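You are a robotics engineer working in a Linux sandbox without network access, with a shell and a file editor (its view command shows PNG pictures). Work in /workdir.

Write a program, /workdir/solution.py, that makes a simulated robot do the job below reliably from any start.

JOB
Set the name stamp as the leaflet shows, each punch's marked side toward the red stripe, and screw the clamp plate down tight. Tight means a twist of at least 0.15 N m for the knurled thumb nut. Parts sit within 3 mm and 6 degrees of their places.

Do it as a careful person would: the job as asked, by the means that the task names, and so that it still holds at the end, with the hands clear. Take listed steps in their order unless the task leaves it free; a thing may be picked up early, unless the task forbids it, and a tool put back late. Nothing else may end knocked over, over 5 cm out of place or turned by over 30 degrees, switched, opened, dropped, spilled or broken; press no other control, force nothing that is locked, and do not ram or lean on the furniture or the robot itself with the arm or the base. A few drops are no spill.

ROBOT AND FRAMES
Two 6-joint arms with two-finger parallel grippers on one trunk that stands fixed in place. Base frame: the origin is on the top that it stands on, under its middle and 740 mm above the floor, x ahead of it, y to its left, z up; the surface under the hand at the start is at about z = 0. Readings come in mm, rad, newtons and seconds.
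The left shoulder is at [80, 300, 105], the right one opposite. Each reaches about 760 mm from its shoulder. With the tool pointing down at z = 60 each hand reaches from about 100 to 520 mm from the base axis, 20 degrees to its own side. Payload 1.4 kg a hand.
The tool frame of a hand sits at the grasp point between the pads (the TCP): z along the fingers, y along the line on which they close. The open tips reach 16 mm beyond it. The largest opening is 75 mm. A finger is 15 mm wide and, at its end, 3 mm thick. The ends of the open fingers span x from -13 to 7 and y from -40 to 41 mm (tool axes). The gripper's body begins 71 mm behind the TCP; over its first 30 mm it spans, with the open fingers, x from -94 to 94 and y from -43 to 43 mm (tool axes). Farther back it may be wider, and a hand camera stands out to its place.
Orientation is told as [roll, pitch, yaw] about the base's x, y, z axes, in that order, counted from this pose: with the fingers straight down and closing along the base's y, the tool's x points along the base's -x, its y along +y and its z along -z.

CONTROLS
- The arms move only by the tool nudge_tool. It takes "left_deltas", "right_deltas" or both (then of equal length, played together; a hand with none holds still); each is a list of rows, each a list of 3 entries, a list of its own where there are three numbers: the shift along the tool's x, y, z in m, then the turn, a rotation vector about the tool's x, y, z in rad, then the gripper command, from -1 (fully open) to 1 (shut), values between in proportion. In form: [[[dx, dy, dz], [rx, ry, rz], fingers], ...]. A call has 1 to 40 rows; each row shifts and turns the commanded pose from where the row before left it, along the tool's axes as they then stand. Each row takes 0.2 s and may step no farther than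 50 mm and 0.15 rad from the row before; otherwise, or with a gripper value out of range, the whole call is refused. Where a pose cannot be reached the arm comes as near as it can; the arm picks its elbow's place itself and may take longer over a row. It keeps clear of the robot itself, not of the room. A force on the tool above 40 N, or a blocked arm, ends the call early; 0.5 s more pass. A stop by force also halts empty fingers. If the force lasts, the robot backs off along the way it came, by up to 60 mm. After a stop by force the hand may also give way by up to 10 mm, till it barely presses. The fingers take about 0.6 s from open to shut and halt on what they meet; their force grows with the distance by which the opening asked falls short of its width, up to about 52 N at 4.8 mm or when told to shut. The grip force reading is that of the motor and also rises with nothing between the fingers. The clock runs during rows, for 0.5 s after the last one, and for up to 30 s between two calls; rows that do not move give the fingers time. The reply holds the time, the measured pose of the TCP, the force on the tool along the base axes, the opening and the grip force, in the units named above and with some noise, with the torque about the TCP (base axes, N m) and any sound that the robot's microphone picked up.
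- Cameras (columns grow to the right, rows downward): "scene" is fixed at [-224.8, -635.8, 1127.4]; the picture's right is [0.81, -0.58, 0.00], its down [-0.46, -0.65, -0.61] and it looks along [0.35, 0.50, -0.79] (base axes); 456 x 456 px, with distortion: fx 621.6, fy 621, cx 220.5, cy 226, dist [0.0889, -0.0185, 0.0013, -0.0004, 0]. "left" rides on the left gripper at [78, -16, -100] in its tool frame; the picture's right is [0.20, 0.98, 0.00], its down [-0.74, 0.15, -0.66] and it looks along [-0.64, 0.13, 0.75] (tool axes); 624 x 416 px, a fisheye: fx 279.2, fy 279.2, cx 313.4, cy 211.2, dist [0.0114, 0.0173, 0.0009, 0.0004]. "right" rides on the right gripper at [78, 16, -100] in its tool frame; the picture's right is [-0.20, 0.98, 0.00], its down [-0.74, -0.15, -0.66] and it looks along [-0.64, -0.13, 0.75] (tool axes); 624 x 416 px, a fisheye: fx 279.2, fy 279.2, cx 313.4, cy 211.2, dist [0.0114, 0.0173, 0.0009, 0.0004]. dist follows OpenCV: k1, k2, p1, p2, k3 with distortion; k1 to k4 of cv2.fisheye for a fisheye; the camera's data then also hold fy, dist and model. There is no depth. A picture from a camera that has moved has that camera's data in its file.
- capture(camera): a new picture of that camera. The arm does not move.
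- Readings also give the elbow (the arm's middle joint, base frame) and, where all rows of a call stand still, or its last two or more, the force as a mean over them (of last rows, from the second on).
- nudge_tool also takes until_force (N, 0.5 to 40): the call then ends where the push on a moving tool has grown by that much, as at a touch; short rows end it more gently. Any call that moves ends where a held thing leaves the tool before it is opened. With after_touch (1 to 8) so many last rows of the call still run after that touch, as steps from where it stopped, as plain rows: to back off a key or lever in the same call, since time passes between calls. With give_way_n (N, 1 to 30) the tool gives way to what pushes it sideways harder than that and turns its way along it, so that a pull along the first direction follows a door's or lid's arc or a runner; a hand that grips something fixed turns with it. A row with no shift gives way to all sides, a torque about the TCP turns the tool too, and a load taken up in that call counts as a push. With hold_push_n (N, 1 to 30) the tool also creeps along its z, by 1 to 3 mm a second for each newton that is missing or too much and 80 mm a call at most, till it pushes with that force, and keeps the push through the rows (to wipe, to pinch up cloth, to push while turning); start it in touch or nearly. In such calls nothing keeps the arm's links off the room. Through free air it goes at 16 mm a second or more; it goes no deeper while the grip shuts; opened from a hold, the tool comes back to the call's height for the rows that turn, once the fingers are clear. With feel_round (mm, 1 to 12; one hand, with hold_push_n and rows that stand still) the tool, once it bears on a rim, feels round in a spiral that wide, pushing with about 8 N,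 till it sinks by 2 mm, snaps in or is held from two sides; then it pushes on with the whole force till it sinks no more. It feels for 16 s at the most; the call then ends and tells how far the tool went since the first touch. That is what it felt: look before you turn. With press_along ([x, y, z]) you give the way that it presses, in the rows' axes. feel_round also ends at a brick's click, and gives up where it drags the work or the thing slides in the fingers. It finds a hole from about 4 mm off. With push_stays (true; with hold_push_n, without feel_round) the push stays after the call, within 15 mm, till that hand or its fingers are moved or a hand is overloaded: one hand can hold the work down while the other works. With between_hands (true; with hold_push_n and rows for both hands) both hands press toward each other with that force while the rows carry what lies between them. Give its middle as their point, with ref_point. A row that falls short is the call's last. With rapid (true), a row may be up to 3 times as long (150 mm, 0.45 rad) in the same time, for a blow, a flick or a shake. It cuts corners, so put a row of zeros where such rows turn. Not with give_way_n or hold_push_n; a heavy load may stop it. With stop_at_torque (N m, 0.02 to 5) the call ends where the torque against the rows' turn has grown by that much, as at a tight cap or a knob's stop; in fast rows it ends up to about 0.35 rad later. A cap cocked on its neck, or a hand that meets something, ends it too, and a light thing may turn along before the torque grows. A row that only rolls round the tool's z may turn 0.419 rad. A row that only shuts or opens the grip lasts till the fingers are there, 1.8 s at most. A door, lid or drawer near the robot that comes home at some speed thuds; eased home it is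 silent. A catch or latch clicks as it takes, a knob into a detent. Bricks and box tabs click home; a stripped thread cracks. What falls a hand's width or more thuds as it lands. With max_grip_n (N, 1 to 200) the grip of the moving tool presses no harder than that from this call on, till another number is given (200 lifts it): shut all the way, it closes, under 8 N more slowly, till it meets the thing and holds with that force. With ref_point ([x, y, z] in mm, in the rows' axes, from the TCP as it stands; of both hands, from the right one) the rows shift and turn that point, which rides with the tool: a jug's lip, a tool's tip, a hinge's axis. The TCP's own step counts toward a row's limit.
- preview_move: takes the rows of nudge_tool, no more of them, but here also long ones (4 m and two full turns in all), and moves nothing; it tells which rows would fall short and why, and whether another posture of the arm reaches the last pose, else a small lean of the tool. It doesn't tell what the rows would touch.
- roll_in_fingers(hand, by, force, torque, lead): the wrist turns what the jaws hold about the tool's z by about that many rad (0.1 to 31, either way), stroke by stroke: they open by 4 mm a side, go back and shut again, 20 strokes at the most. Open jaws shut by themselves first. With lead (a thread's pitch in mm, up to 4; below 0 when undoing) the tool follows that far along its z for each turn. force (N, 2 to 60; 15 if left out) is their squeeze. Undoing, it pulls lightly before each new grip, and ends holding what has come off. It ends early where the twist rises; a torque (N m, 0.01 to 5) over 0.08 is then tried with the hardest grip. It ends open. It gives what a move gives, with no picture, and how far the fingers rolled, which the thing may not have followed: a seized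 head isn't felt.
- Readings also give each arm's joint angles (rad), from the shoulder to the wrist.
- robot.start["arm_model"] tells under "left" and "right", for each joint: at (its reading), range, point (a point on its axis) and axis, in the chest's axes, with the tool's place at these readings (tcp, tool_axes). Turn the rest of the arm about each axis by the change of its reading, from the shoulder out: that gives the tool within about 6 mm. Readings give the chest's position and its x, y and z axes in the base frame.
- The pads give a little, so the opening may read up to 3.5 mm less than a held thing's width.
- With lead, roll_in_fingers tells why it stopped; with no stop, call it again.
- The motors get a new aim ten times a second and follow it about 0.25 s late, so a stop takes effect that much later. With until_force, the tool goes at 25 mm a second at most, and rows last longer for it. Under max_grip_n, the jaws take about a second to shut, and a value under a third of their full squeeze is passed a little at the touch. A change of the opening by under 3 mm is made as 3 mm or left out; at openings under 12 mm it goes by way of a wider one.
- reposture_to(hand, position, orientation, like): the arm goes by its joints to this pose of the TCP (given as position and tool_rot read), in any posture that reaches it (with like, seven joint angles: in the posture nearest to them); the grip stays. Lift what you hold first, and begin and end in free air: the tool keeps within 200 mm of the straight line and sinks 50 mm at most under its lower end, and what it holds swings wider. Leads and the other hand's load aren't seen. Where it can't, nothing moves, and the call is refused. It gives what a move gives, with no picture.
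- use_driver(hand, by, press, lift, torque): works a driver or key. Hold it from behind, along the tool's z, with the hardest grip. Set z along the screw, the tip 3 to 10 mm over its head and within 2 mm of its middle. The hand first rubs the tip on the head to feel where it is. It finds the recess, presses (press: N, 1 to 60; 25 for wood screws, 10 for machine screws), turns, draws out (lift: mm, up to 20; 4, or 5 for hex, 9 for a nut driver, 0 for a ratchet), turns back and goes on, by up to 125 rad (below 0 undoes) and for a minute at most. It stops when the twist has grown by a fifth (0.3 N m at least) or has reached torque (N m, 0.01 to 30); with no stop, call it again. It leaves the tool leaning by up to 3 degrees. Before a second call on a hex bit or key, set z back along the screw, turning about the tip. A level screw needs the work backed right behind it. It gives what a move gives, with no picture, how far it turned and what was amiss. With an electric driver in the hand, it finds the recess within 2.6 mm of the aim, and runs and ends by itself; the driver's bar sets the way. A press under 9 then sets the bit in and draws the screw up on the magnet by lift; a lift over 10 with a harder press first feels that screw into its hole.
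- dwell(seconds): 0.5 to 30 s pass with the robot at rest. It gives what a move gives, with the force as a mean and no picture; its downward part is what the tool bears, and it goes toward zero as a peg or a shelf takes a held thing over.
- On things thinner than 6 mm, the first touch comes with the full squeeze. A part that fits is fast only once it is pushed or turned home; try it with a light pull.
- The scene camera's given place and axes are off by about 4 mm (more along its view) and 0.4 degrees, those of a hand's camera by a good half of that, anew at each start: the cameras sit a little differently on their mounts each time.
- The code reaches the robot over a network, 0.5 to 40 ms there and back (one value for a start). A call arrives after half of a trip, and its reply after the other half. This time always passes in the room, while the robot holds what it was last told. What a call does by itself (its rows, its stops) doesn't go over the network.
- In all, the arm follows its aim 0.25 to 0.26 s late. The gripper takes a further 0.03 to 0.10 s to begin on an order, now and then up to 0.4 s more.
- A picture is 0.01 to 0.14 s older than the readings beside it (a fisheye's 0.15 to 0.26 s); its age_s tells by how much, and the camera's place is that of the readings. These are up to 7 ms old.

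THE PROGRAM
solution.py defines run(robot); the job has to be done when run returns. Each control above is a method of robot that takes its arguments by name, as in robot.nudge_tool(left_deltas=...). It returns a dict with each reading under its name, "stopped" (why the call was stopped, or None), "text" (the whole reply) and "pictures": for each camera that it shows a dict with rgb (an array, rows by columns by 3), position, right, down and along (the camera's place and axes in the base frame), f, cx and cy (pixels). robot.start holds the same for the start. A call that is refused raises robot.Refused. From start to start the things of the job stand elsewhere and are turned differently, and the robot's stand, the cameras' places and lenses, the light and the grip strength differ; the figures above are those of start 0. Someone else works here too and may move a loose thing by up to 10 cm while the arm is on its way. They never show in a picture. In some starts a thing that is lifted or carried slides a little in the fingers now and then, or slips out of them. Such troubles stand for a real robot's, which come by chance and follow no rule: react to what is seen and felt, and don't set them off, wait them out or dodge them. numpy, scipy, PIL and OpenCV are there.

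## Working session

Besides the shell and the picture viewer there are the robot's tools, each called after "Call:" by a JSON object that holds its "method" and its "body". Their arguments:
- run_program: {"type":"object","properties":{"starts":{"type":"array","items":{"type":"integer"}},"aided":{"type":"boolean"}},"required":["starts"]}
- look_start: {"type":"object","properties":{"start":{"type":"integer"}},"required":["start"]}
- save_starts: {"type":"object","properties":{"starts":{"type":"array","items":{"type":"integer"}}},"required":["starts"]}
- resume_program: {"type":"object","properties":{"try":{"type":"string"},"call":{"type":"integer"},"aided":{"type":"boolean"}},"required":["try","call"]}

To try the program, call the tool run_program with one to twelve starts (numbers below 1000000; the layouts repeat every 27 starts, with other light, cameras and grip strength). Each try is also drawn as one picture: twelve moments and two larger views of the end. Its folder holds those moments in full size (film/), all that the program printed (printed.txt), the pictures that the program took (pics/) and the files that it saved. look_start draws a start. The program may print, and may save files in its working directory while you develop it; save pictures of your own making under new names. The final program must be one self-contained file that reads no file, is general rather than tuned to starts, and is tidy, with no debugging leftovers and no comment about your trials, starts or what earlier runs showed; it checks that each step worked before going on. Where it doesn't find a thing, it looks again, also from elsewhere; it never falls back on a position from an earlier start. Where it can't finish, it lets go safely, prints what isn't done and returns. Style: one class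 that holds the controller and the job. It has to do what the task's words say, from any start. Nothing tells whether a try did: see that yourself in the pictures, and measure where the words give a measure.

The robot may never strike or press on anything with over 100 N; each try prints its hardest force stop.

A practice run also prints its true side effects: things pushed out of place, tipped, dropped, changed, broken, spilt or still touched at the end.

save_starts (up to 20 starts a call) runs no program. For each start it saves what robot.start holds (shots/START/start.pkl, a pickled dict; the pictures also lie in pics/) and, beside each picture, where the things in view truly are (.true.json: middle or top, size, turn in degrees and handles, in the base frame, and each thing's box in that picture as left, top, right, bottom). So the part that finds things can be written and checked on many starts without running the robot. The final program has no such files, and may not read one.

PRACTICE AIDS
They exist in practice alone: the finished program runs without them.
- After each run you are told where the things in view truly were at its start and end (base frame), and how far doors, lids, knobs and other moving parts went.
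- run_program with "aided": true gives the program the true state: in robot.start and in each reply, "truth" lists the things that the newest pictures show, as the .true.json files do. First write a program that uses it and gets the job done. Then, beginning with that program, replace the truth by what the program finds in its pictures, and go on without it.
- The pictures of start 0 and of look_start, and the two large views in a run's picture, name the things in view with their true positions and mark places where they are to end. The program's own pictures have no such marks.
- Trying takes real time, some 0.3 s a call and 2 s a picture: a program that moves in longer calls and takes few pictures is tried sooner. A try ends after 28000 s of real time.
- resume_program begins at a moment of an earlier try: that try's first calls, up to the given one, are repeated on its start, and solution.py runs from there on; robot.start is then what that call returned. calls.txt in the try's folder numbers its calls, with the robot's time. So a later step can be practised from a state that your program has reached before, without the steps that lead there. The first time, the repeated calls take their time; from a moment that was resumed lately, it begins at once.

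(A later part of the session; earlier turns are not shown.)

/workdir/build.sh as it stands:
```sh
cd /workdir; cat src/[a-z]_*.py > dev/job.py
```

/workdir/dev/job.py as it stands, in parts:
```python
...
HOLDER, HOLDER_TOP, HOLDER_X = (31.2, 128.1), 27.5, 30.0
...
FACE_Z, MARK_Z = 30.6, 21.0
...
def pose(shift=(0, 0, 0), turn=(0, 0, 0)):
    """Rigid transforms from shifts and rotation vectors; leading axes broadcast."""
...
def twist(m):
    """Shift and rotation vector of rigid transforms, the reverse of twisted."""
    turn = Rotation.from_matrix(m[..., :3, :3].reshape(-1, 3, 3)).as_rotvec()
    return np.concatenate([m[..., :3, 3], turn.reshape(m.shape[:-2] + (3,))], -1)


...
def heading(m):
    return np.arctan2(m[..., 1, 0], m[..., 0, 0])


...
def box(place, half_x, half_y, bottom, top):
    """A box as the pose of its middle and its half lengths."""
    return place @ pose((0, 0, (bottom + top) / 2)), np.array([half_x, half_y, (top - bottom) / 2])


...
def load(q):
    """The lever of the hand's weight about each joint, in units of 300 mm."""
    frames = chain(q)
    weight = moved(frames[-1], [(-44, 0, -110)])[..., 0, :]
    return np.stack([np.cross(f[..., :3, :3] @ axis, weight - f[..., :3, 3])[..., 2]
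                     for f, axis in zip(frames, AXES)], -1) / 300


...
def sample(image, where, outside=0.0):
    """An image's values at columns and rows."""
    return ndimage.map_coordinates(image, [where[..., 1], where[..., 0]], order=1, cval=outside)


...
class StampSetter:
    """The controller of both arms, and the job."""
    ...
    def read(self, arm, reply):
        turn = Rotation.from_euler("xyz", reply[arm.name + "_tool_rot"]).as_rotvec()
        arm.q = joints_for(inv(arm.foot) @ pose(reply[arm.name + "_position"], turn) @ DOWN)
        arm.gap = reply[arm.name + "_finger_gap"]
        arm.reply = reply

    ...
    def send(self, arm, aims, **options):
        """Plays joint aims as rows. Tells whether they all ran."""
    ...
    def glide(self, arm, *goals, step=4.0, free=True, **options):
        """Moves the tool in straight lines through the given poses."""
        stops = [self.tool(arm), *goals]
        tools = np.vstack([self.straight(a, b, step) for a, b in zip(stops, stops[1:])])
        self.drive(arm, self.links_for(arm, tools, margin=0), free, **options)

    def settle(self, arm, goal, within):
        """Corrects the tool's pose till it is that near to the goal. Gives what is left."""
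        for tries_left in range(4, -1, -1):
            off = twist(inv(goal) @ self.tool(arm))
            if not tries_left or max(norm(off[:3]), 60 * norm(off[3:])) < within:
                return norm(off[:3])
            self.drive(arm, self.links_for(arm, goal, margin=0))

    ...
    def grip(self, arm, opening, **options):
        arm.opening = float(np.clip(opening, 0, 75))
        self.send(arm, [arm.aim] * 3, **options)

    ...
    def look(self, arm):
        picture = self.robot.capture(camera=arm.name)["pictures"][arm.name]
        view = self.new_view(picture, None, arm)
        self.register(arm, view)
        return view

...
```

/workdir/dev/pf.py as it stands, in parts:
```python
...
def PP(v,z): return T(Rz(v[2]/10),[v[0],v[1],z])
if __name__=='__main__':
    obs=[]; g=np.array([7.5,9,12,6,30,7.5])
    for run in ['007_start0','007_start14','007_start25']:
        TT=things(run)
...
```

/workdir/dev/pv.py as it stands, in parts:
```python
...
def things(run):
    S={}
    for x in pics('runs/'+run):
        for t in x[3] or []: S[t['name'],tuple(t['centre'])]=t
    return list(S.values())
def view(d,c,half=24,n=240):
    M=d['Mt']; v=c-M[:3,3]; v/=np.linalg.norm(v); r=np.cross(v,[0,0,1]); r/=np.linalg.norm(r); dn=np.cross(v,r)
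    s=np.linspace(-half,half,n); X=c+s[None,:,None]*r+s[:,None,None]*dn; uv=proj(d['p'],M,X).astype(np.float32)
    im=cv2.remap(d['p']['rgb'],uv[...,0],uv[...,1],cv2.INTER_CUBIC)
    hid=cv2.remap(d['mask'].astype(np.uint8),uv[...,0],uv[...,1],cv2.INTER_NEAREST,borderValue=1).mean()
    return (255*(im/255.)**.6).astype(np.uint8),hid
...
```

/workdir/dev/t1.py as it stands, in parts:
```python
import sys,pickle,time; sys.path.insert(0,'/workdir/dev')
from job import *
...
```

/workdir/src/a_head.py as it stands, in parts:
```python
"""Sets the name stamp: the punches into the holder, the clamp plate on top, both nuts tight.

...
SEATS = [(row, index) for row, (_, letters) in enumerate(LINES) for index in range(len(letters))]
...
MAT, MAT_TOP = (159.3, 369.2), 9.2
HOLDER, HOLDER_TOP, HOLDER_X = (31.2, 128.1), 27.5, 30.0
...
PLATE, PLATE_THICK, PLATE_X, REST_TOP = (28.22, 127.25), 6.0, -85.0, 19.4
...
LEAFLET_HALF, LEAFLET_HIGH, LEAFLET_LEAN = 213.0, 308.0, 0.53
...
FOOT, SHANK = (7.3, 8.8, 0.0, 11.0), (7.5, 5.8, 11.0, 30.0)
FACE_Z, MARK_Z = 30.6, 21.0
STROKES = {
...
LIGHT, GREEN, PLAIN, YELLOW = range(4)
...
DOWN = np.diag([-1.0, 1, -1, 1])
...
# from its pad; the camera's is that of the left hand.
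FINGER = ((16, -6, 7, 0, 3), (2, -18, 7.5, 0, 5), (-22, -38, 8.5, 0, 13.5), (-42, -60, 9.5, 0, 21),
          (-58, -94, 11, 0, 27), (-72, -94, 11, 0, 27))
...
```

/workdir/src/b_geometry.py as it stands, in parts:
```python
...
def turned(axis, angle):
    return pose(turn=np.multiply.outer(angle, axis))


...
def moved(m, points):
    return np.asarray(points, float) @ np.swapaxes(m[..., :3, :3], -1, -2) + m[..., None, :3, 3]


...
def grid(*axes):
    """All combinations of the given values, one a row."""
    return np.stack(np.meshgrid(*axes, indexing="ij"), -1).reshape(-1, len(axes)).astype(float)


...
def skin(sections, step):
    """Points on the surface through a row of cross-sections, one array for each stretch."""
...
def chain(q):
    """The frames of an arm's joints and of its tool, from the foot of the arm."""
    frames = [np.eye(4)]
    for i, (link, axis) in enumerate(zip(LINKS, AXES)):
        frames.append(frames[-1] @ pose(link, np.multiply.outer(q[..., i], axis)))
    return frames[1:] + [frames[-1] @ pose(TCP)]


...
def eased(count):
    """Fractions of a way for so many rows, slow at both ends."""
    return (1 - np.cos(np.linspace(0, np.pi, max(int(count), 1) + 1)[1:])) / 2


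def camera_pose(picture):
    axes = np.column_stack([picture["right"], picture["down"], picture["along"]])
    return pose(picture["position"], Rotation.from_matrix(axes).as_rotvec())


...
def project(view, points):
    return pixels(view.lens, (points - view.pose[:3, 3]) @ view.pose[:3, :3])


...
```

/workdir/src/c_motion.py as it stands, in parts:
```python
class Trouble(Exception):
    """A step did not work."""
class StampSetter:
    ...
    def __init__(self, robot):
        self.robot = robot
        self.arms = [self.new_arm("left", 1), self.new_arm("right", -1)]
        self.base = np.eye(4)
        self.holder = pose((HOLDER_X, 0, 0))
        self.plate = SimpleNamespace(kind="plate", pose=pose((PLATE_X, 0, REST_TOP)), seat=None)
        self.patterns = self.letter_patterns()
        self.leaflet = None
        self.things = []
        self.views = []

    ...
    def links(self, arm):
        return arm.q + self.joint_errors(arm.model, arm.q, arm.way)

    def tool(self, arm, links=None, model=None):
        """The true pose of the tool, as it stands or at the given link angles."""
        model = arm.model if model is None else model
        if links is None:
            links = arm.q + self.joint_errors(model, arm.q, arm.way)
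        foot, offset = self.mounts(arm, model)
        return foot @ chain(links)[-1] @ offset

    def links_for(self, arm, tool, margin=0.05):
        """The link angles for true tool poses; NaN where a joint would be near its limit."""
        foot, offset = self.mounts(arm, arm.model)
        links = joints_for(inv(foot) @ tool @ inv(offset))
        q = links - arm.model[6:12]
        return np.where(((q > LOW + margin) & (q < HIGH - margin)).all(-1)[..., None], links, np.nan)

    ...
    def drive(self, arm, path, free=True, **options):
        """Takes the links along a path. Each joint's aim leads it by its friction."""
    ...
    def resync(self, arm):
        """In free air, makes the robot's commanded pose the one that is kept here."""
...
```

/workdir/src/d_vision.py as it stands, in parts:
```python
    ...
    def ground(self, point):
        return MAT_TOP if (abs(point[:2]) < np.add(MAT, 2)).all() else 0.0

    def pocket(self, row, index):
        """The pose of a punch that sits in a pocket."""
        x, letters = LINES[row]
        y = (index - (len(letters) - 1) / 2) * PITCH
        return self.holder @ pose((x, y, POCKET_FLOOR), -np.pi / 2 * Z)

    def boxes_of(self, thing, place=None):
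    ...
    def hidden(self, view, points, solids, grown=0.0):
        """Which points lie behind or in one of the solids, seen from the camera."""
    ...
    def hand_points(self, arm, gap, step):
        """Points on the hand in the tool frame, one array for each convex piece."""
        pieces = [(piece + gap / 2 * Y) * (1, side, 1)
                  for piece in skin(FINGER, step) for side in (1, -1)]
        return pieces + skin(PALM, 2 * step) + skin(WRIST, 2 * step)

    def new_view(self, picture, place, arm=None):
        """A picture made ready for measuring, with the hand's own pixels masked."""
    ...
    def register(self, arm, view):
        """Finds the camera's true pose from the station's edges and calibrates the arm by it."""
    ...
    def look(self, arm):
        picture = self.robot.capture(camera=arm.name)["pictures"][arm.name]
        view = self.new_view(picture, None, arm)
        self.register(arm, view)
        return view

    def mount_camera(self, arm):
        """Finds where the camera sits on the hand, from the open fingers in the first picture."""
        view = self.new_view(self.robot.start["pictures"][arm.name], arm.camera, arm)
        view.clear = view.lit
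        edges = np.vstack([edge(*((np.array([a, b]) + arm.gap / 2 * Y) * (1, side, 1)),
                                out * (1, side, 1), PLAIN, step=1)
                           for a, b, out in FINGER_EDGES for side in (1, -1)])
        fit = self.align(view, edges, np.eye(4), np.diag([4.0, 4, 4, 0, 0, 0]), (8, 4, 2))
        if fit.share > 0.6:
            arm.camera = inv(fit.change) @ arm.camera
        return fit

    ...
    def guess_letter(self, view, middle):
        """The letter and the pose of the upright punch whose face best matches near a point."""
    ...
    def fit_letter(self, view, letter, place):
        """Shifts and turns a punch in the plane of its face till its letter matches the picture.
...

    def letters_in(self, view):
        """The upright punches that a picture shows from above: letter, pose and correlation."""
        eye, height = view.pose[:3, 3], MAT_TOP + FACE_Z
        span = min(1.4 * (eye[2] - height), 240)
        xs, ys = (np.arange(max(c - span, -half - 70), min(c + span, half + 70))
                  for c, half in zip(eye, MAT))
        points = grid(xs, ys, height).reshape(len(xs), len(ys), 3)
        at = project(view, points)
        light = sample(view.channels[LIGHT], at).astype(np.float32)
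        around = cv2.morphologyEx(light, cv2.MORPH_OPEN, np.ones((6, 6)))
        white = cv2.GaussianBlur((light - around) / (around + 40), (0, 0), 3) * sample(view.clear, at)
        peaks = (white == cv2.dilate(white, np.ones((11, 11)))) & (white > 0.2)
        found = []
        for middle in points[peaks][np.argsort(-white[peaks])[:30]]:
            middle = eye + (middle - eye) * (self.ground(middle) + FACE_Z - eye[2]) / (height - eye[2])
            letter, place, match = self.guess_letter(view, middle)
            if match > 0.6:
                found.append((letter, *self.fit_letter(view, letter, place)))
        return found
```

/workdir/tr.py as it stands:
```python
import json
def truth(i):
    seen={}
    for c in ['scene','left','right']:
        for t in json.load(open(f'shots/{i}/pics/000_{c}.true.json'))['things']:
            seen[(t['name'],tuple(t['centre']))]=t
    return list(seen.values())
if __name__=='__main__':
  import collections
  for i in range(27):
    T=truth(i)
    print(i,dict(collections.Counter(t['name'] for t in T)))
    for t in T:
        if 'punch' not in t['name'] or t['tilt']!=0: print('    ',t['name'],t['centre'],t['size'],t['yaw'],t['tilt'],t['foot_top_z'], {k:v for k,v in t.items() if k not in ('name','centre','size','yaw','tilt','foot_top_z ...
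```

View /workdir/v/a.png

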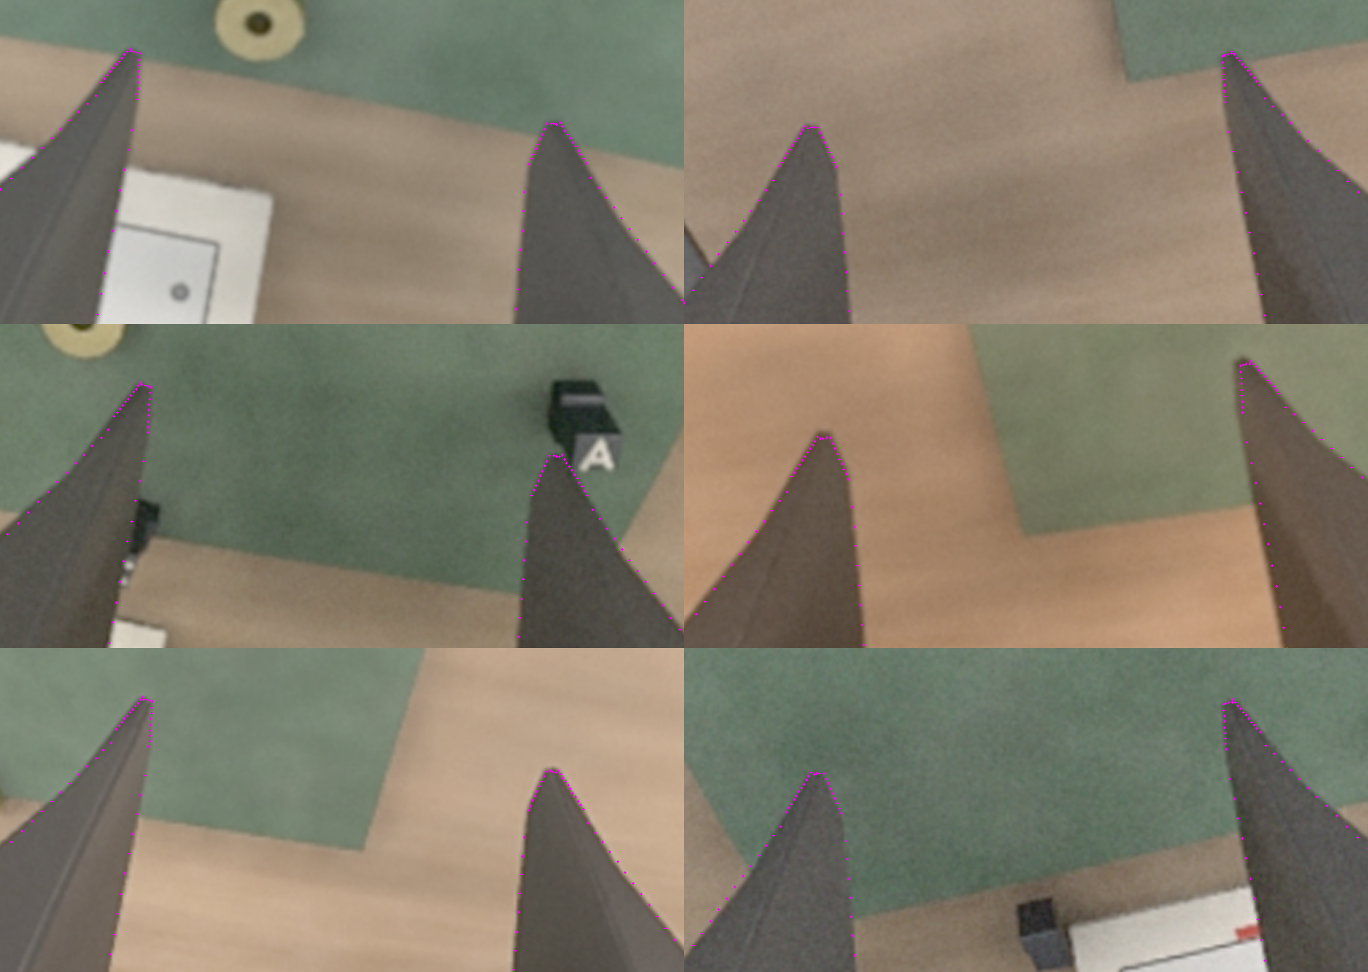

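```bash
cd /workdir; python3 - <<'E'
s=open('src/a_head.py').read()
i=s.index('FINGER = '); 
s=s[:i]+'''FINGER = ((16, -6, 7, 0, 2.5), (2, -18, 7.5, 0, 4.5), (-22, -38, 8.5, 0, 11), (-42, -60, 9.5, 0, 18),
          (-58, -94, 11, 0, 25), (-72, -94, 11, 0, 25))
PALM = ((-60, -94, 11, -47, 47), (-92, -94, 11, -47, 47))
WRIST = ((-92, -78, -10, -35, 35), (-205, -78, -10, -35, 35))
CAMERA = ((-93, 68, 96, -31, -1), (-105, 0, 96, -31, -1), (-135, -10, 85, -31, -1))
# The edges that a finger shows its camera: from, to, the side that is not finger.
FINGER_EDGES = (((7, 2, 14), (7.5, 4, 2), Y), ((7.5, 3.9, -2), (9, 11.2, -30), Y),
                ((6, .8, 14.8), (6, 2, 14.8), X + Z), ((5, .6, 16), (-5, .6, 16), -Y),
                ((-9, .35, 12), (-36, 1.5, -20), -Y))
'''
open('src/a_head.py','w').write(s)
s=open('src/d_vision.py').read()
s=s.replace("PLAIN, step=1)","PLAIN, step=2)").replace("np.diag([4.0, 4, 4, 0, 0, 0]), (8, 4, 2))","np.diag([5.0, 4, 6, 0, 0, 0]), (10, 5, 2))")
open('src/d_vision.py','w').write(s)
E
sh build.sh; cat > dev/rp.py <<'E'
import sys,pickle,time; sys.path.insert(0,'/workdir/dev')
from job import *
import cam
np.set_printoptions(precision=2,suppress=True,linewidth=200)
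def replay(run,st):
    log=pickle.load(open(f'runs/{run}/log.pkl','rb')); T={}
    for x in log:
        if x[0]=='pic':
            for t in x[2].get('truth') or []: T[t['name'],tuple(t['centre'])]=t
    T=list(T.values()); pl=[t for t in T if t['name']=='clamp plate'][0]['centre']; o=np.array([pl[0]+85,pl[1],0])
    j=StampSetter(SimpleNamespace(start=pickle.load(open(f'shots/{st}/start.pkl','rb')))); j.base=pose(-o+[6,-5,0])
    for t in T: t['c']=np.array(t['centre'])-o
    for arm in j.arms: j.mount_camera(arm)
    V=[]
    for x in log:
        if x[0]=='mv':
            arm=j.arms[x[1]=='right']; j.read(arm,x[3]); s=arm.side; c=x[2]; aim=np.array([-s*c[0],c[1],c[2],c[3],-s*(c[4]-np.pi/2),-s*c[5]]); arm.way=np.sign(aim-arm.q)
        elif x[1]!='scene':
            arm=j.arms[x[1]=='right']; v=j.new_view(x[2]['pictures'][x[1]],None,arm); v.fit=j.register(arm,v); v.arm=arm; V.append(v)
    return j,T,V
if __name__=='__main__':
  for run,st in(('007_start0',0),('007_start14',14),('007_start25',25)):
    t0=time.time(); j,T,V=replay(run,st); t1=time.time()
    print(run,'t',(t1-t0)/len(V),'share',np.percentile([v.fit.share for v in V],[0,10,50]),'unsure',[i for i,v in enumerate(V) if not v.sure],'innov',np.percentile([norm(v.fit.six[:3]) for v in V],[50,90,100]),np.percentile([norm(v.fit.six[3:])*1e3 for v in V],[50,90,100]))
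    P=[t for t in T if 'punch' in t['name'] and not t['tilt']]; false=[]
    for v in V[::2]:
        for l,p,c in j.letters_in(v):
            t=min(P,key=lambda t:norm(t['c'][:2]-p[:2,3]))
            if norm(t['c'][:2]-p[:2,3])<4: t.setdefault('o',[]).append((l,c,*(p[:2,3]-t['c'][:2]),(np.degrees(heading(p))-t['yaw']+90)%180-90,norm(v.pose[:3,3]-p[:3,3])))
            else: false.append((round(float(c),2),l,p[:2,3].round().tolist()))
    print('t',(time.time()-t1)/len(V)*2,'false',sorted(false)[::-1][:8])
    for t in P:
        o=t.get('o',[]); g=np.array([x[1:] for x in o if x[1]>.8]).reshape(-1,5)
        print(t['c'][:2],''.join(x[0] if x[1]>.8 else x[0].lower() for x in o),*( (g.mean(0)[:4],g.std(0)[:4]) if len(g) else ()))
E
time python3 dev/rp.py
```

```text
007_start0 t 0.04440243707762824 share [0.93 0.97 0.99] unsure [] innov [ 0.99  2.12 11.96] [ 3.79  7.87 83.68]
t 0.14547755983140734 false [(0.98, 'E', [-19.0, -180.0]), (0.96, 'E', [-19.0, -180.0]), (0.96, 'E', [-19.0, -181.0]), (0.89, 'A', [121.0, -1.0]), (0.87, 'L', [-77.0, -117.0]), (0.87, 'I', [39.0, -69.0]), (0.87, 'I', [33.0, -13.0]), (0.87, 'I', [19.0, 13.0])]
[-122. -336.] DDD [ 0.94 -0.2  -0.8  -0.12] [0.03 0.24 0.29 1.41]
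[ 53. 201.] aIaIIIIIIaI [ 0.97  0.59  0.23 -0.17] [0.01 0.29 0.52 0.7 ]
[-185.  103.] VVVVVVVVVVVV [ 0.95 -0.46  0.36  1.02] [0.04 0.39 0.7  0.97]
[-27.  99.] RRRRRaRaRRRRRaaaRRR [ 0.95  0.21 -0.    1.02] [0.03 0.25 0.52 0.41]
[ -3. 156.] SSSSSS [ 0.95  0.29 -0.35  0.02] [0.02 0.27 0.14 0.91]
[ 148. -276.] aH [ 0.97  0.66 -0.26 -0.4 ] [0. 0. 0. 0.]
[ 92. 258.] AAAAAAAA [  0.9    0.66   0.36 -22.14] [ 0.07  0.6   0.54 27.62]
[99. 96.] aaaBBiBB [ 0.95  0.63  0.62 -0.36] [0.02 0.16 0.47 0.92]
[-109.  225.] RaRR [ 0.97 -0.33  0.35  0.68] [0.01 0.12 0.18 0.32]
[132. -12.] AAAAAAA [0.91 0.8  0.38 8.61] [ 0.04  0.35  0.76 21.29]
[-180.  -53.] bSSSSSS [ 0.95 -0.35  0.12 -1.42] [0.03 0.4  0.64 0.9 ]
[97. 15.] SSaSa [ 0.95  0.56 -0.07 -0.06] [0.02 0.11 0.75 0.02]
[ -19. -276.] KKaK [ 0.92  0.54 -0.87  0.65] [0.05 0.6  0.42 0.25]
[-175. -259.] AAAAAAA [ 0.96 -0.51 -0.67  0.19] [0.02 0.24 0.33 1.08]
007_start14 t 0.04864644673135546 share [0.85 0.96 0.99] unsure [] innov [ 0.82  1.82 10.67] [ 3.9   9.48 39.3 ]
t 0.18529915147357517 false [(0.98, 'L', [-18.0, -228.0]), (0.98, 'K', [-19.0, -276.0]), (0.98, 'K', [-19.0, -276.0]), (0.97, 'L', [-18.0, -228.0]), (0.97, 'K', [-18.0, -276.0]), (0.96, 'K', [-18.0, -277.0]), (0.96, 'K', [-19.0, -277.0]), (0.96, 'K', [-21.0, -276.0])]
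[ 80. 191.] IIIIIIIaII [0.98 0.54 0.28 0.99] [0.01 0.28 0.38 0.55]
[ 81. 233.] RRRRRRRRR [0.97 0.56 0.42 0.99] [0.01 0.43 0.32 0.69]
[-126. -242.] AAAAAAAiA [ 0.96 -0.37 -0.21 -7.28] [ 0.06  0.34  0.48 20.08]
[96. 74.] SaSSSa [ 0.94  0.87  0.19 -0.8 ] [0.02 0.19 0.63 1.69]
[  66. -343.] HIIIH [  0.88   0.48  -1.02 -17.03] [ 0.05  0.43  0.49 66.44]
[-26. 315.] AAAAA [ 0.95  0.14  0.81 -0.26] [0.02 0.51 0.28 0.71]
[-30.  30.] BBBBBBBaBaBBaaBB [ 0.95  0.26 -0.33 -0.25] [0.04 0.27 0.32 0.66]
[123. 209.] AAAAAA [ 0.96  0.7   0.62 -0.41] [0.03 0.34 0.4  1.17]
[ 132. -126.] aS [ 0.96  0.61 -0.09  0.92] [0. 0. 0. 0.]
[ -19. -180.] ElEaEbaEE [ 0.97 -0.06 -0.19 -0.09] [0.   0.36 0.11 0.14]
007_start25 t 0.043710407283571034 share [0.82 0.94 0.98] unsure [] innov [ 0.69  1.65 15.13] [ 3.24  6.68 78.16]
t 0.13832887013753256 false [(0.98, 'K', [-19.0, -276.0]), (0.98, 'K', [-19.0, -276.0]), (0.98, 'K', [-19.0, -276.0]), (0.98, 'K', [-19.0, -276.0]), (0.98, 'K', [-19.0, -276.0]), (0.9, 'I', [-75.0, -42.0]), (0.89, 'I', [-152.0, -304.0]), (0.88, 'I', [5.0, -21.0])]
[ -74. -325.] DDDDID [ 0.93 -0.46  0.27  0.66] [ 0.04  0.61  1.44 44.93]
[-149.  339.] V [ 0.93 -0.58  1.63  0.56] [0. 0. 0. 0.]
[147. 173.] RRR [ 0.9   0.89 -0.    1.06] [0.03 0.32 0.08 1.06]
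[-135. -325.] AAAAA [ 0.97 -0.29 -0.42  0.5 ] [0.01 0.34 0.2  0.69]
[ 38. 232.] ASSSa [ 0.95  0.75 -0.29 -7.43] [ 0.06  0.37  1.12 12.19]
[ 157. -253.] aHaa [0.97 0.85 0.33 0.66] [0. 0. 0. 0.]
[ 33. 314.] AAA [0.94 0.83 0.71 0.41] [0.01 0.18 0.55 0.55]
[ 141. -124.] ABaaaa [  0.92  -0.75   0.6  -12.04] [ 0.04  0.97  0.14 11.57]
[-74. 335.] RR [0.96 0.29 0.52 0.99] [0.02 0.1  0.42 0.41]
[-32. 149.] AAAAAAAAaaAAAA [ 0.96  0.33  0.19 -0.38] [0.03 0.24 0.48 0.61]
[ 99. -48.] SaSSa [ 0.93  0.36  0.78 -0.59] [0.01 0.14 0.65 2.12]
[ -19. -180.] EEEbEBEBb [0.92 0.05 0.02 0.58] [0.07 0.21 0.31 0.81]
[ -19. -228.] iLLiiv [ 0.97  0.27 -0.65  1.15] [0.01 0.23 0.24 0.18]
real	0m27.294s
user	0m42.750s
sys	0m1.431s
```

```bash
cd /workdir; python3 - <<'E'
s=open('src/d_vision.py').read()
i=s.index("        white = cv2.GaussianBlur((light - around)")
s=s[:i]+'''        white = cv2.blur((light - around) / (around + 40), (10, 10))
        white = cv2.GaussianBlur(white, (0, 0), 2) * sample(view.clear, at)
        peaks = (white == cv2.dilate(white, np.ones((13, 13)))) & (white > 0.15)
        middles = points[peaks][np.argsort(-white[peaks])]
        metal = [box(self.holder, *HOLDER, 0, HOLDER_TOP), *self.boxes_of(self.plate)]
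        found = []
        for middle in middles[~self.hidden(view, middles - 12 * Z, metal, 1)][:24]:
            middle = eye + (middle - eye) * (self.ground(middle) + FACE_Z - eye[2]) / (height - eye[2])
            letter, place, match = self.read_letter(view, middle)
            if match > 0.88 and all(norm(place[:3, 3] - other[1][:3, 3]) > 8 for other in found):
                found.append((letter, place, match))
        return found
'''
s=s.replace('''    def letters_in(self, view):''','''    def read_letter(self, view, middle):
        letter, place, match = self.guess_letter(view, middle)
        if match > 0.55:
            letter, place, _ = self.guess_letter(view, place[:3, 3] + FACE_Z * Z)
            place, match = self.fit_letter(view, letter, place)
        return letter, place, match

    def letters_in(self, view):''')
open('src/d_vision.py','w').write(s)
s=open('dev/rp.py').read()
s=s.replace("norm(v.pose[:3,3]-p[:3,3])))","norm(v.pose[:3,3]-p[:3,3]))); t.setdefault('r',[]).append((v.pose[:3,3],p[:3,3]+FACE_Z*Z,c))").replace("V[::2]","V").replace("/len(V)*2","/len(V)")
s=s.replace("            else: false.append(","            elif l not in 'ELK' or abs(p[0,3]+19)>4: false.append(")
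s=s[:s.index("        print(t['c']")]+'''        r=[x for x in t.get('r',[]) if x[2]>.94]; A=np.eye(3)*1e-6; b=np.zeros(3)
        for e,p,c in r: d=(p-e)/norm(p-e); Q=np.eye(3)-np.outer(d,d); A+=Q; b+=Q@p
        x=np.linalg.solve(A,b); print(t['c'],''.join(x[0] for x in o),*( (g.std(0)[1:4],) if len(g) else ()),x-t['c']*[1,1,0] if np.linalg.eigvalsh(A)[0]>.4 else '')
'''
open('dev/rp.py','w').write(s)
E
sh build.sh; python3 dev/rp.py | grep -v share
```

```text
t 0.17827944291962516 false [(0.9, 'I', [121.0, -1.0]), (0.89, 'A', [121.0, -1.0])]
[-122. -336.   25.] DDDDDDD [0.22 0.45 1.8 ] 
[ 53. 201.  25.] IIIIIIIIIIIIIIIIIII [0.33 0.55 0.91] [ 0.01  0.05 40.6 ]
[-185.  103.   16.] VVVVVVVVVVVVVVVVVVVVVV [0.37 0.79 1.02] [-0.08 -0.16 31.48]
[-27.  99.  25.] RRRRRRRRRRRRRRRRRRRRRRRRRRRRRRRR [0.28 0.47 0.49] [-0.04 -0.03 40.44]
[ -3. 156.  25.] SSSSSSSSSSSSSSSSSSSSSS [0.37 0.41 1.33] [ 0.02 -0.06 40.49]
[ 148. -276.   25.] HH [0.48 0.11 0.75] 
[ 92. 258.  25.] AAAAAAAAAAAAAA [0.38 0.45 0.95] [ 0.23  0.12 40.54]
[99. 96. 25.] BBBBBBBBBBBBB [0.24 0.57 0.75] [-0.09 -0.03 40.68]
[-109.  225.   25.] RRRRRRRRRRRR [0.45 0.39 0.4 ] [-0.01  0.02 40.43]
[132. -12.  25.] AAAAAAAAAAAA [0.3  0.85 0.93] 
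[-180.  -53.   16.] SSSSSSSSSSSSSSSS [0.34 0.66 0.94] [-0.02 -0.01 31.  ]
[97. 15. 25.] SSSSSSSSSSS [0.18 0.56 0.66] [-0.1   0.14 40.63]
[ -19. -276.   25.] KKKKKKKKK [0.37 0.37 0.53] [-0.15 -0.01 40.63]
[-175. -259.   16.] AAAAAAAAAAAAA [0.29 0.38 0.94] [-0.1  -0.07 31.24]
t 0.179969052473704 false [(0.91, 'L', [10.0, -38.0]), (0.89, 'L', [113.0, -127.0]), (0.89, 'L', [41.0, 59.0]), (0.89, 'L', [7.0, -6.0]), (0.88, 'L', [-154.0, -193.0])]
[ 80. 191.  25.] IIIIIIIIIIIIIIIIIII [0.34 0.45 0.8 ] [ 0.15  0.2  40.32]
[ 81. 233.  25.] RRRRRRRRRRRRRR [0.41 0.36 0.66] [ 0.19  0.24 40.36]
[-126. -242.   25.] AAAAAAAAAAAAAAA [0.39 0.42 0.57] [-0.06  0.12 40.41]
[96. 74. 25.] SSSSSSSSSSSSSSSSS [0.29 0.47 1.83] [ 0.05  0.03 40.58]
[  66. -343.   25.] HIHH [ 0.26  0.26 38.82] 
[-26. 315.  25.] AAAAAAAA [0.45 0.35 0.73] [-0.05  0.15 40.64]
[-30.  30.  25.] BBBBBBBBBBBBBBBBBBBBBBBBBBBBBBBBBB [0.29 0.38 0.7 ] [ 0.   -0.03 40.36]
[123. 209.  25.] AAAAAAAAAA [0.3  0.42 1.03] [ 0.36  0.41 40.16]
[ 132. -126.   25.] SSS [0.19 0.21 1.33] [ 0.08  0.02 40.32]
[ -19. -180.   25.] EEEEEEEEEEEEEEEEEEEE [0.49 0.56 0.91] [-0.14  0.03 40.41]
t 0.1917178597715166 false [(0.89, 'I', [-152.0, -304.0]), (0.88, 'I', [-58.0, 146.0])]
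[ -74. -325.   25.] DDDDDDDDD [ 0.39  0.24 35.68] [-0.12  0.11 40.46]
[-149.  339.   25.] VVV [0.26 0.67 0.37] 
[147. 173.  25.] RRRRRRR [0.22 0.68 1.2 ] 
[-135. -325.   25.] AAAAAAAAA [0.35 0.22 0.55] [ 0.02  0.16 40.47]
[ 38. 232.  25.] SSSSSSSSSSS [0.23 0.33 0.72] [-0.06  0.12 40.53]
[ 157. -253.   25.] HHHHH [0.09 0.43 0.67] 
[ 33. 314.  25.] AAAAA [0.22 0.44 0.74] 
[ 141. -124.   25.] BBBBBB [0.2  0.33 0.45] 
[-74. 335.  25.] RRRRA [ 0.18  1.   27.2 ] 
[-32. 149.  25.] AAAAAAAAAAAAAAAAAAAAAAA [0.33 0.46 0.67] [-0.04  0.05 40.37]
[ 99. -48.  25.] SSSSSSSSS [0.17 0.54 2.22] 
[ -19. -180.   25.] EEEEEEEEEEIEEEEEEEEEEEEEE [0.47 0.63 1.72] [-0.04  0.07 40.41]
[ -19. -228.   25.] LLLLLLLLLLLLLLL [0.43 0.42 0.51] [-0.1   0.02 40.49]
```

```bash
cd /workdir; sed -i 's/FACE_Z, MARK_Z = 30.6, 21.0/FACE_Z, MARK_Z = 31.25, 21.0/' src/a_head.py
cat >> src/a_head.py <<'E'

# The height map that keeps the hands off things: its half size, and how much its layers are grown.
RELIEF_SPAN = np.array([460, 720])
RELIEF_GROWTH = np.array([0, 2, 4, 7, 12])
HOVER = 25.0
E
cat >> src/b_geometry.py <<'E'


def best_place(points, image, patches, angles):
    """Where a pattern of weighted rectangles (weight, x, y, half x, half y) best fits a top view."""
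    cell = points[1, 0, 0] - points[0, 0, 0]
    reach = int(max(np.hypot(abs(x) + a, abs(y) + b) for _, x, y, a, b in patches) / cell)
    steps = cell * np.arange(-reach, reach + 1)
    scores = []
    for angle in angles:
        local = moved(turned(Z, -angle), grid(steps, steps, 0))
        pattern = sum(weight * (abs(local[:, 0] - x) < a) * (abs(local[:, 1] - y) < b)
                      for weight, x, y, a, b in patches).reshape(len(steps), -1)
        scores.append(cv2.filter2D(image.astype(np.float32), -1, pattern / abs(pattern).sum(),
                                   borderType=cv2.BORDER_CONSTANT))
    turn, *at = np.unravel_index(np.argmax(scores), np.shape(scores))
    return pose(points[tuple(at)], angles[turn] * Z), np.max(scores)


def plane(xs, ys, z):
    return grid(xs, ys, z).reshape(len(xs), len(ys), 3)
E
sed -i 's/points = grid(xs, ys, height).reshape(len(xs), len(ys), 3)/points = plane(xs, ys, height)/' src/d_vision.py
cat > src/e_room.py <<'E'

    # Keeping clear of things

    def relief(self, but=()):
        """A height map with a cell per mm, in layers that are grown sideways more and more."""
        heights = np.zeros(2 * RELIEF_SPAN, np.float32)
        solids = [box(np.eye(4), *MAT, 0, MAT_TOP)] + self.solids(but)
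        for points in sorted(map(corners, solids), key=lambda points: points[:, 2].max()):
            outline = (points[:, :2] + RELIEF_SPAN)[:, ::-1].round().astype(np.int32)
            cv2.fillConvexPoly(heights, cv2.convexHull(outline), points[:, 2].max())
        return np.dstack([cv2.dilate(heights, cv2.getStructuringElement(
            cv2.MORPH_ELLIPSE, (2 * grown + 1, 2 * grown + 1))) for grown in RELIEF_GROWTH])

    def clearance(self, relief, places, points):
        """For each pose, about how far the points that ride with it stay from everything."""
        at = moved(places, points)
        cells = np.clip(at[..., :2] + RELIEF_SPAN + 0.5, 0, 2 * RELIEF_SPAN - 1).astype(int)
        above = (at[..., 2:] - relief[cells[..., 0], cells[..., 1]]).min(-2)
        room = np.maximum(above, np.r_[-np.inf, RELIEF_GROWTH[:-1]]).min(-1)
        sheet = moved(inv(self.leaflet.pose), at)
        beside = abs(sheet[..., 1]) - self.leaflet.half
        return np.minimum(room, np.maximum(-sheet[..., 0] - 2, beside - 8).min(-1))

    def outline(self, arm, opening):
        """Points on the whole hand, in the tool frame."""
        camera = np.vstack(skin(CAMERA, 14)) * (1, arm.side, 1)
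        tips = [(piece + opening / 2 * Y) * (1, side, 1)
                for piece in skin(FINGER[:2], 5) for side in (1, -1)]
        return np.vstack([camera, *tips, *self.hand_points(arm, opening, 13)])

    def travel(self, arm, goal, step=40.0):
        """Takes the arm to the goal's link angles on the lowest arc that clears everything."""
        for other in self.arms:
            if other is not arm and not other.parked:
                self.park(other)
        self.arc(arm, goal, step)

    def arc(self, arm, goal, step):
        if np.isnan(goal).any():
            raise Trouble("a pose is out of reach")
        if arm.astray:
            self.resync(arm)
        start, points = self.links(arm), self.outline(arm, max(arm.opening, arm.gap))
        if arm.held:
            points = np.vstack([points, *(moved(solid[0], grid(*[np.linspace(-h, h, int(h / 6) + 2)
                                                                 for h in solid[1]]))
                                          for solid in self.boxes_of(arm.held, arm.held.grasp))])
        relief, s = self.relief(but=[arm.held]), np.linspace(0, 1, 61)[:, None]
        ahead = np.clip(s * 1.3 - 0.15, 0, 1)
        ahead, bump = ahead ** 2 * (3 - 2 * ahead), np.sin(np.pi / 2 * np.clip(4 - abs(8 * s - 4), 0, 1))
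        best = None
        for rise in (0, .04, .08, .13, .2, .3, .45):
            path = start + (goal - start) * (ahead if rise else s) - rise * bump * np.eye(6)[1]
            tools = self.tool(arm, path)
            room = self.clearance(relief, tools, points)
            gone = np.r_[0, np.cumsum(norm(np.diff(moved(tools, points[::40]), axis=0), axis=2).max(1))]
            needed = np.minimum(11, np.minimum(min(room[0], 3) - 2 + gone / 8,
                                               min(room[-1], 3) - 2 + (gone[-1] - gone) / 8))
            if best is None or (room - needed).min() > best[0] + 1:
                best = (room - needed).min(), path, gone
            if best[0] >= 0:
                break
        spare, path, gone = best
        if spare < -8:
            raise Trouble("there is no clear way for the hand")
        marks = gone[-1] * eased(gone[-1] / step + 3)
        self.drive(arm, np.column_stack([np.interp(marks, gone, joint) for joint in path.T]))

    def park(self, arm):
        self.arc(arm, np.array([0.35 * arm.side, 0.0, 1.55, 1.35, 0, 0]), 40.0)
        arm.parked = True

    def find_station(self):
        """Finds the mat in the scene camera, which tells roughly where the robot stands."""
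        picture = self.robot.capture(camera="scene")["pictures"]["scene"]
        view = self.new_view(picture, camera_pose(picture))
        points = plane(np.arange(-100, 800, 4), np.arange(-800, 800, 4), MAT_TOP)
        green = view.channels[GREEN] - np.percentile(view.channels[GREEN], 94) + 25
        green = np.clip(sample(green, project(view, points)), -15, 15)
        patches = [(2, 0, 0, *MAT), (-1, 0, 0, *np.add(MAT, 40)), (-2, HOLDER_X, 0, *HOLDER),
                   (-2, PLATE_X, 0, *PLATE)]
        mat, score = best_place(points, green, patches, np.radians(np.arange(-20, 20.1, 1)))
        self.base = inv(mat @ pose(-MAT_TOP * Z))
        return score
E
python3 - <<'E'
s=open('src/c_motion.py').read()
s=s.replace("""        self.leaflet = None
""","""        self.leaflet = SimpleNamespace(pose=pose((MAT[0] + 20, 0, 0), LEAFLET_LEAN * Y), half=500)
""")
open('src/c_motion.py','w').write(s)
E
sh build.sh; cat > dev/t1.py <<'E'
import sys; sys.path.insert(0,'/workdir/dev'); sys.path.insert(0,'/workdir')
from rp import *
from tr import truth
o=[]
for i in range(27):
    st=pickle.load(open(f'shots/{i}/start.pkl','rb')); j=StampSetter(SimpleNamespace(start=st,capture=lambda camera:st))
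    t0=time.time(); s=j.find_station(); m=inv(j.base); pl=[t for t in truth(i) if t['name']=='clamp plate'][0]['centre']
    o.append((m[0,3]-pl[0]-85,m[1,3]-pl[1],np.degrees(heading(m)),s))
print(np.round(o,0).T.astype(int),time.time()-t0)
arm=j.arms[0]; print(len(j.outline(arm,25))); t0=time.time(); r=j.relief(); print(time.time()-t0)
print(moved(arm.foot@chain(np.array([.35,0,1.55,1.35,0,0]))[-1],[(0,0,0)]))
# insertion reach
for px,py in((260,-100),(260,0),(260,150),(210,-100),(210,150)):
  j.base=pose((-px-85,-py,0))
  for arm in j.arms:
    out=[]
    for lean in range(0,41,10):
        G=pose((0,0,22.5))@turned(Z,0 if arm.side>0 else np.pi)@DOWN@turned(Y,-np.radians(lean))@pose(-10*Z)
        out.append(''.join('x.'[int(np.isnan(j.links_for(arm,np.array([pose(h*Z)@j.pocket(*s)@G for h in(0,30)]))).any())] for s in SEATS))
    print(px,py,arm.name[0],*out)
E
python3 dev/t1.py
```

```text
[[  3   9   3  -5   7  -1   3   5  -5  13  -5  -9   5 -11  -7  -5  -1  -7  -7  -3  -9   3  -5  -1  -1   3   1]
 [  0   8 -10   2   6   6  -6   4   2  -8  -8  10   6   0  12  -2  -6  -6   0   4   2  -6 -14  -6  -2   2   0]
 [  0  -1  -1   0   0   1   0   0   0  -1   0   0   0   0   0   0   1   0   0   0   0   1   0   1   0   0   0]
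 [  9   9   8   9   9   9   9   9   9   6   9   9   9   9  10   9   9   9   9  10   9  10   8   8   9   9   9]] 0.5019245147705078
734
0.15217232704162598
[[321.59 395.49 190.23]]
260 -100 l ............. .......x....x ....xxxx.xxxx .xxxxxxxxxxxx xxxxxxxxxxxxx
260 -100 r xxxxxxxxxxxxx xxxxxxxxxxxxx xxxxxxxxxxxxx xxxxxxxxxxxxx xxxxxxxxxxxxx
260 0 l .....xxx..xxx .xxxxxxxxxxxx xxxxxxxxxxxxx xxxxxxxxxxxxx xxxxxxxxxxxxx
260 0 r xxx.....xxx.. xxxxxxx.xxxxx xxxxxxxxxxxxx xxxxxxxxxxxxx xxxxxxxxxxxxx
260 150 l xxxxxxxxxxxxx xxxxxxxxxxxxx xxxxxxxxxxxxx xxxxxxxxxxxxx xxxxxxxxxxxxx
260 150 r ............. ............. xx......xx... xxxx....xxxx. xxxxxxx.xxxxx
210 -100 l ............. ....xxxx..xxx ..xxxxxxxxxxx xxxxxxxxxxxxx xxxxxxxxxxxxx
210 -100 r xxxxxxxxxxxxx xxxxxxxxxxxxx xxxxxxxxxxxxx xxxxxxxxxxxxx xxxxxxxxxxxxx
210 150 l xxxxxxxxxxxxx xxxxxxxxxxxxx xxxxxxxxxxxxx xxxxxxxxxxxxx xxxxxxxxxxxxx
210 150 r ............. x.......x.... xxxx....xxx.. xxxxxx..xxxxx xxxxxxxxxxxxx
```

```bash
cd /workdir; cat > dev/ex.py <<'E'
import sys,pickle,time,os; sys.path.insert(0,'/workdir/dev')
from job import *
np.set_printoptions(precision=2,suppress=True,linewidth=200)
def G(quarter,lean,shift=0): return pose((shift,0,22.5))@turned(Z,quarter*np.pi/2)@DOWN@turned(Y,-np.radians(lean))@pose(-10*Z)
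class E(StampSetter):
    n=0
    def say(s,*a): print(*a,file=open('log.txt','a'))
    def snap(s,v,name,at=None):
        im=v.lens['rgb']
        if at is not None:
            u=project(v,at).round().astype(int); u=np.clip(u,(80,60),(543,355)); im=cv2.resize(im[u[1]-60:u[1]+60,u[0]-80:u[0]+80],None,fx=2.5,fy=2.5,interpolation=cv2.INTER_CUBIC)
        s.n+=1; cv2.imwrite('%03d_%s.png'%(s.n,name),(255*(im/255.)**.7).astype(np.uint8)[:,:,::-1])
    def scan(s,v):
        for l,p,c in s.letters_in(v):
            if c<.93: continue
            t=[t for t in s.things if norm(t.pose[:3,3]-p[:3,3])<12]
            if not t: s.things.append(SimpleNamespace(kind='punch',pose=p,letter=l,seat=None,c=c))
            elif c>t[0].c: t[0].pose,t[0].letter,t[0].c=p,l,c
    def begin(s,arm):
        for a in s.arms: s.mount_camera(a)
        for a in s.arms: s.park(a)
        s.find_station()
        for x,y,yaw,lean in((-20,230,0,-10),(60,230,-.5,0),(-30,100,-1.5,10),(30,60,-1.5,20),(-80,200,.6,-10),(0,250,-1.5,0)):
            s.travel(arm,s.links_for(arm,pose((x,y*arm.side,100),yaw*arm.side*Z)@DOWN@turned(Y,-np.radians(lean)))); v=s.look(arm); s.scan(v)
        s.say([(t.letter,t.pose[:2,3].round().tolist(),round(np.degrees(heading(t.pose)))) for t in s.things])
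    def take(s,arm,g):
        best=None
        for t in s.things:
            if t.seat: continue
            for flip in (0,np.pi):
                tool=t.pose@turned(Z,flip)@g
                if np.isnan(s.links_for(arm,np.array([tool,pose(HOVER*Z)@tool]))).any(): continue
                r=s.clearance(s.relief(but=[t]),tool[None],s.outline(arm,26))[0]
                if r>6 and t.letter not in 'EKL' and best is None: best=t,flip
        t,flip=best; g=turned(Z,flip)@g; arm.opening=26.
        s.travel(arm,s.links_for(arm,pose(HOVER*Z)@t.pose@g)); e0=twist(inv(pose(HOVER*Z)@t.pose@g)@s.tool(arm))[:3]
        v=s.look(arm); p,c=s.fit_letter(v,t.letter,t.pose); s.say('hover',t.letter,e0,twist(inv(t.pose)@p),c); t.pose=p; s.snap(v,'hover',p[:3,3]+20*Z)
        s.glide(arm,t.pose@g); e0=twist(inv(t.pose@g)@s.tool(arm))[:3]; e=s.settle(arm,t.pose@g,1.); s.grip(arm,0)
        v=s.look(arm); p,c=s.fit_letter(v,t.letter,t.pose); s.snap(v,'held',p[:3,3]+20*Z)
        tool=s.tool(arm); y=tool[:3,1]*np.sign(tool[:3,1]@p[:3,1]); z=Z-y*(y@Z); z/=norm(z); P=np.eye(4); P[:3,:3]=np.column_stack([np.cross(y,z),y,z]); P[:3,3]=p[:3,3]+FACE_Z*(Z-z)
        t.grasp=inv(tool)@P; arm.held=t; t.flip=flip
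        s.say('closed',e0,e,arm.gap,'moved',twist(inv(t.pose)@p),c,'pads vs letter',twist(inv(P)@p)[3:]*57.3,'grasp',twist(g@t.grasp),'y',moved(t.grasp,[22*Z])[0,1])
        s.glide(arm,pose(HOVER*Z)@tool,step=8); return t
E
cat > solution.py <<'E'
import sys; sys.path.insert(0,'/workdir/dev')
from ex import *
def run(robot):
    s=E(robot); arm=s.arms[0]; s.begin(arm); t=s.take(arm,G(0,20)); rng=np.random.default_rng(0)
    seat=s.pocket(0,5); top=seat[:3,3]+11*Z; R=pose(turn=(-np.pi/2+t.flip)*Z); ig=inv(t.grasp)
    corner=np.array([-8.8,7.3,0]); pc=np.array([-9.3,7.8,0]); c=np.array([-1,1,0.])
    def P(off,tilt=0): return pose(top+pc+off,tilt*np.radians([-10,-8,0]))@pose(-corner)@R
    def state(tag):
        p=s.tool(arm)@t.grasp@inv(R); s.say('   ',tag,'corner',moved(p,[corner])[0]-top-pc,'rot',twist(p)[3:]*57.3,'F',arm.reply['left_contact_force'])
    def check(tag):
        v=s.look(arm); p=s.tool(arm)@t.grasp; q,cc=s.fit_letter(v,t.letter,p); s.snap(v,tag,top+10*Z); state(tag+' letter off %s %.2f'%(twist(inv(p)@q)[:2],cc))
    s.travel(arm,s.links_for(arm,P(-.5*c+20*Z)@ig)); check('above')
    for mode,err in (('direct',(0,0)),('direct',(0,0)),('tilt',(0,0)),('tilt',(1.2,1.2)),('tilt',(-1.2,-1.2)),('tilt',(1.2,-1.2)),('feel',(1.5,1.5)),('feel',(-1.5,1))):
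        e=np.r_[err,0]; s.say(mode,err)
        if mode!='tilt':
            s.glide(arm,P(e-.5*c+3*Z)@ig); check('near'); s.settle(arm,P(e-.5*c+2.5*Z)@ig,.4); state('settled')
            if mode=='direct': s.glide(arm,P(e-.5*c-8*Z)@ig,step=1.5,free=False)
            else:
                d=s.tool(arm)[:3,:3].T@-Z; s.send(arm,[arm.aim]*3,hold_push_n=8,feel_round=4,press_along=d.tolist()); arm.aim=arm.q; arm.astray=True
                s.say([l for l in arm.reply['text'].split('\n') if ':' not in l[:22] or 'feel' in l],arm.reply['clock'])
        else:
            s.glide(arm,P(e-2.8*c+3*Z,1)@ig); check('near'); s.settle(arm,P(e-2.8*c+2.5*Z,1)@ig,.6); state('settled')
            s.glide(arm,P(e-2.8*c-1.8*Z,1)@ig,step=1.5,free=False); state('down')
            s.glide(arm,P(e+2*c-2.5*Z,1)@ig,step=1.5,free=False); state('slid')
            s.glide(arm,P(e+2*c-4*Z,0)@ig,step=3,free=False); state('upright')
            s.glide(arm,P(e-9*Z,0)@ig,step=1.5,free=False)
        check('end')
        s.glide(arm,pose(18*Z)@s.tool(arm),free=False)
        if arm.astray: s.resync(arm)
        s.glide(arm,P(-.5*c+12*Z)@ig)
E
cat > dev/sheet.py <<'E'
import sys,glob,cv2,numpy as np
fs=sorted(glob.glob(sys.argv[1])); n=int(sys.argv[2]) if len(sys.argv)>2 else 4; sc=float(sys.argv[3]) if len(sys.argv)>3 else 1
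I=[cv2.imread(f) for f in fs]; I=[cv2.resize(i,I[0].shape[1::-1]) for i in I]
for i,f in zip(I,fs): cv2.putText(i,f.split('/')[-1][:-4],(3,16),0,.55,(0,255,255),2)
I+=[np.zeros_like(I[0])]*(-len(I)%n)
cv2.imwrite('/workdir/v/a.png',cv2.resize(np.vstack([np.hstack(I[i:i+n]) for i in range(0,len(I),n)]),None,fx=sc,fy=sc,interpolation=cv2.INTER_AREA))
E
```

```text
(no output)
```

Call:
{"method": "run_program", "body": {"starts": [25], "aided": true}}

```text
start 25: the program ran to its end; ended at 180 s after 118 calls; force stops 0; side effects: mark die9 is still touched; picture: runs/012_start25/film.png
truly, at the start (base frame, mm): letter punch middle [271.0, -275.0, 25.0], turned 113.0 degrees; letter punch middle [521.0, 105.0, 8.0], turned 83.0 degrees; letter punch middle [196.0, 389.0, 25.0], turned -165.0 degrees; letter punch middle [492.0, 223.0, 25.0], turned 55.0 degrees; letter punch middle [210.0, -275.0, 25.0], turned 148.0 degrees; letter punch middle [383.0, 282.0, 25.0], turned 67.0 degrees; letter punch middle [502.0, -203.0, 25.0], turned -154.0 degrees; letter punch middle [378.0, 364.0, 25.0], turned 53.0 degrees; letter punch middle [486.0, -74.0, 25.0], turned 117.0 degrees; letter punch middle [271.0, 385.0, 25.0], turned 157.0 degrees; letter punch middle [313.0, 199.0, 25.0], turned -21.0 degrees; letter punch middle [152.0, -128.0, 8.0], turned 70.0 degrees; letter punch middle [444.0, 2.0, 25.0], turned -86.0 degrees; clamp plate middle [260.0, 50.0, 22.0], turned -90.0 degrees; knurled thumb nut middle [437.0, 278.0, 14.0], turned -142.0 degrees; knurled thumb nut middle [475.0, -34.0, 14.0], turned -88.0 degrees
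truly, at the end (base frame, mm): letter punch middle [271.0, -275.0, 25.0], turned 113.0 degrees; letter punch middle [521.0, 105.0, 8.0], turned 0.0 degrees; letter punch middle [196.0, 389.0, 25.0], turned -166.0 degrees; letter punch middle [210.0, -275.0, 25.0], turned 148.0 degrees; letter punch middle [383.0, 282.0, 25.0], turned 67.0 degrees; letter punch middle [502.0, -203.0, 25.0], turned -154.0 degrees; letter punch middle [378.0, 364.0, 25.0], turned 53.0 degrees; letter punch middle [486.0, -74.0, 25.0], turned 117.0 degrees; letter punch middle [389.0, 77.0, 54.0], turned 89.0 degrees; letter punch middle [313.0, 199.0, 25.0], turned -21.0 degrees; letter punch middle [152.0, -128.0, 8.0], turned 70.0 degrees; letter punch middle [444.0, 2.0, 25.0], turned -86.0 degrees; clamp plate middle [260.0, 50.0, 22.0], turned -90.0 degrees; knurled thumb nut middle [437.0, 278.0, 14.0], turned -143.0 degrees; knurled thumb nut middle [475.0, -34.0, 14.0], turned -88.0 degrees; stamp holder middle [375.0, 50.0, 26.0], turned -90.0 degrees
```

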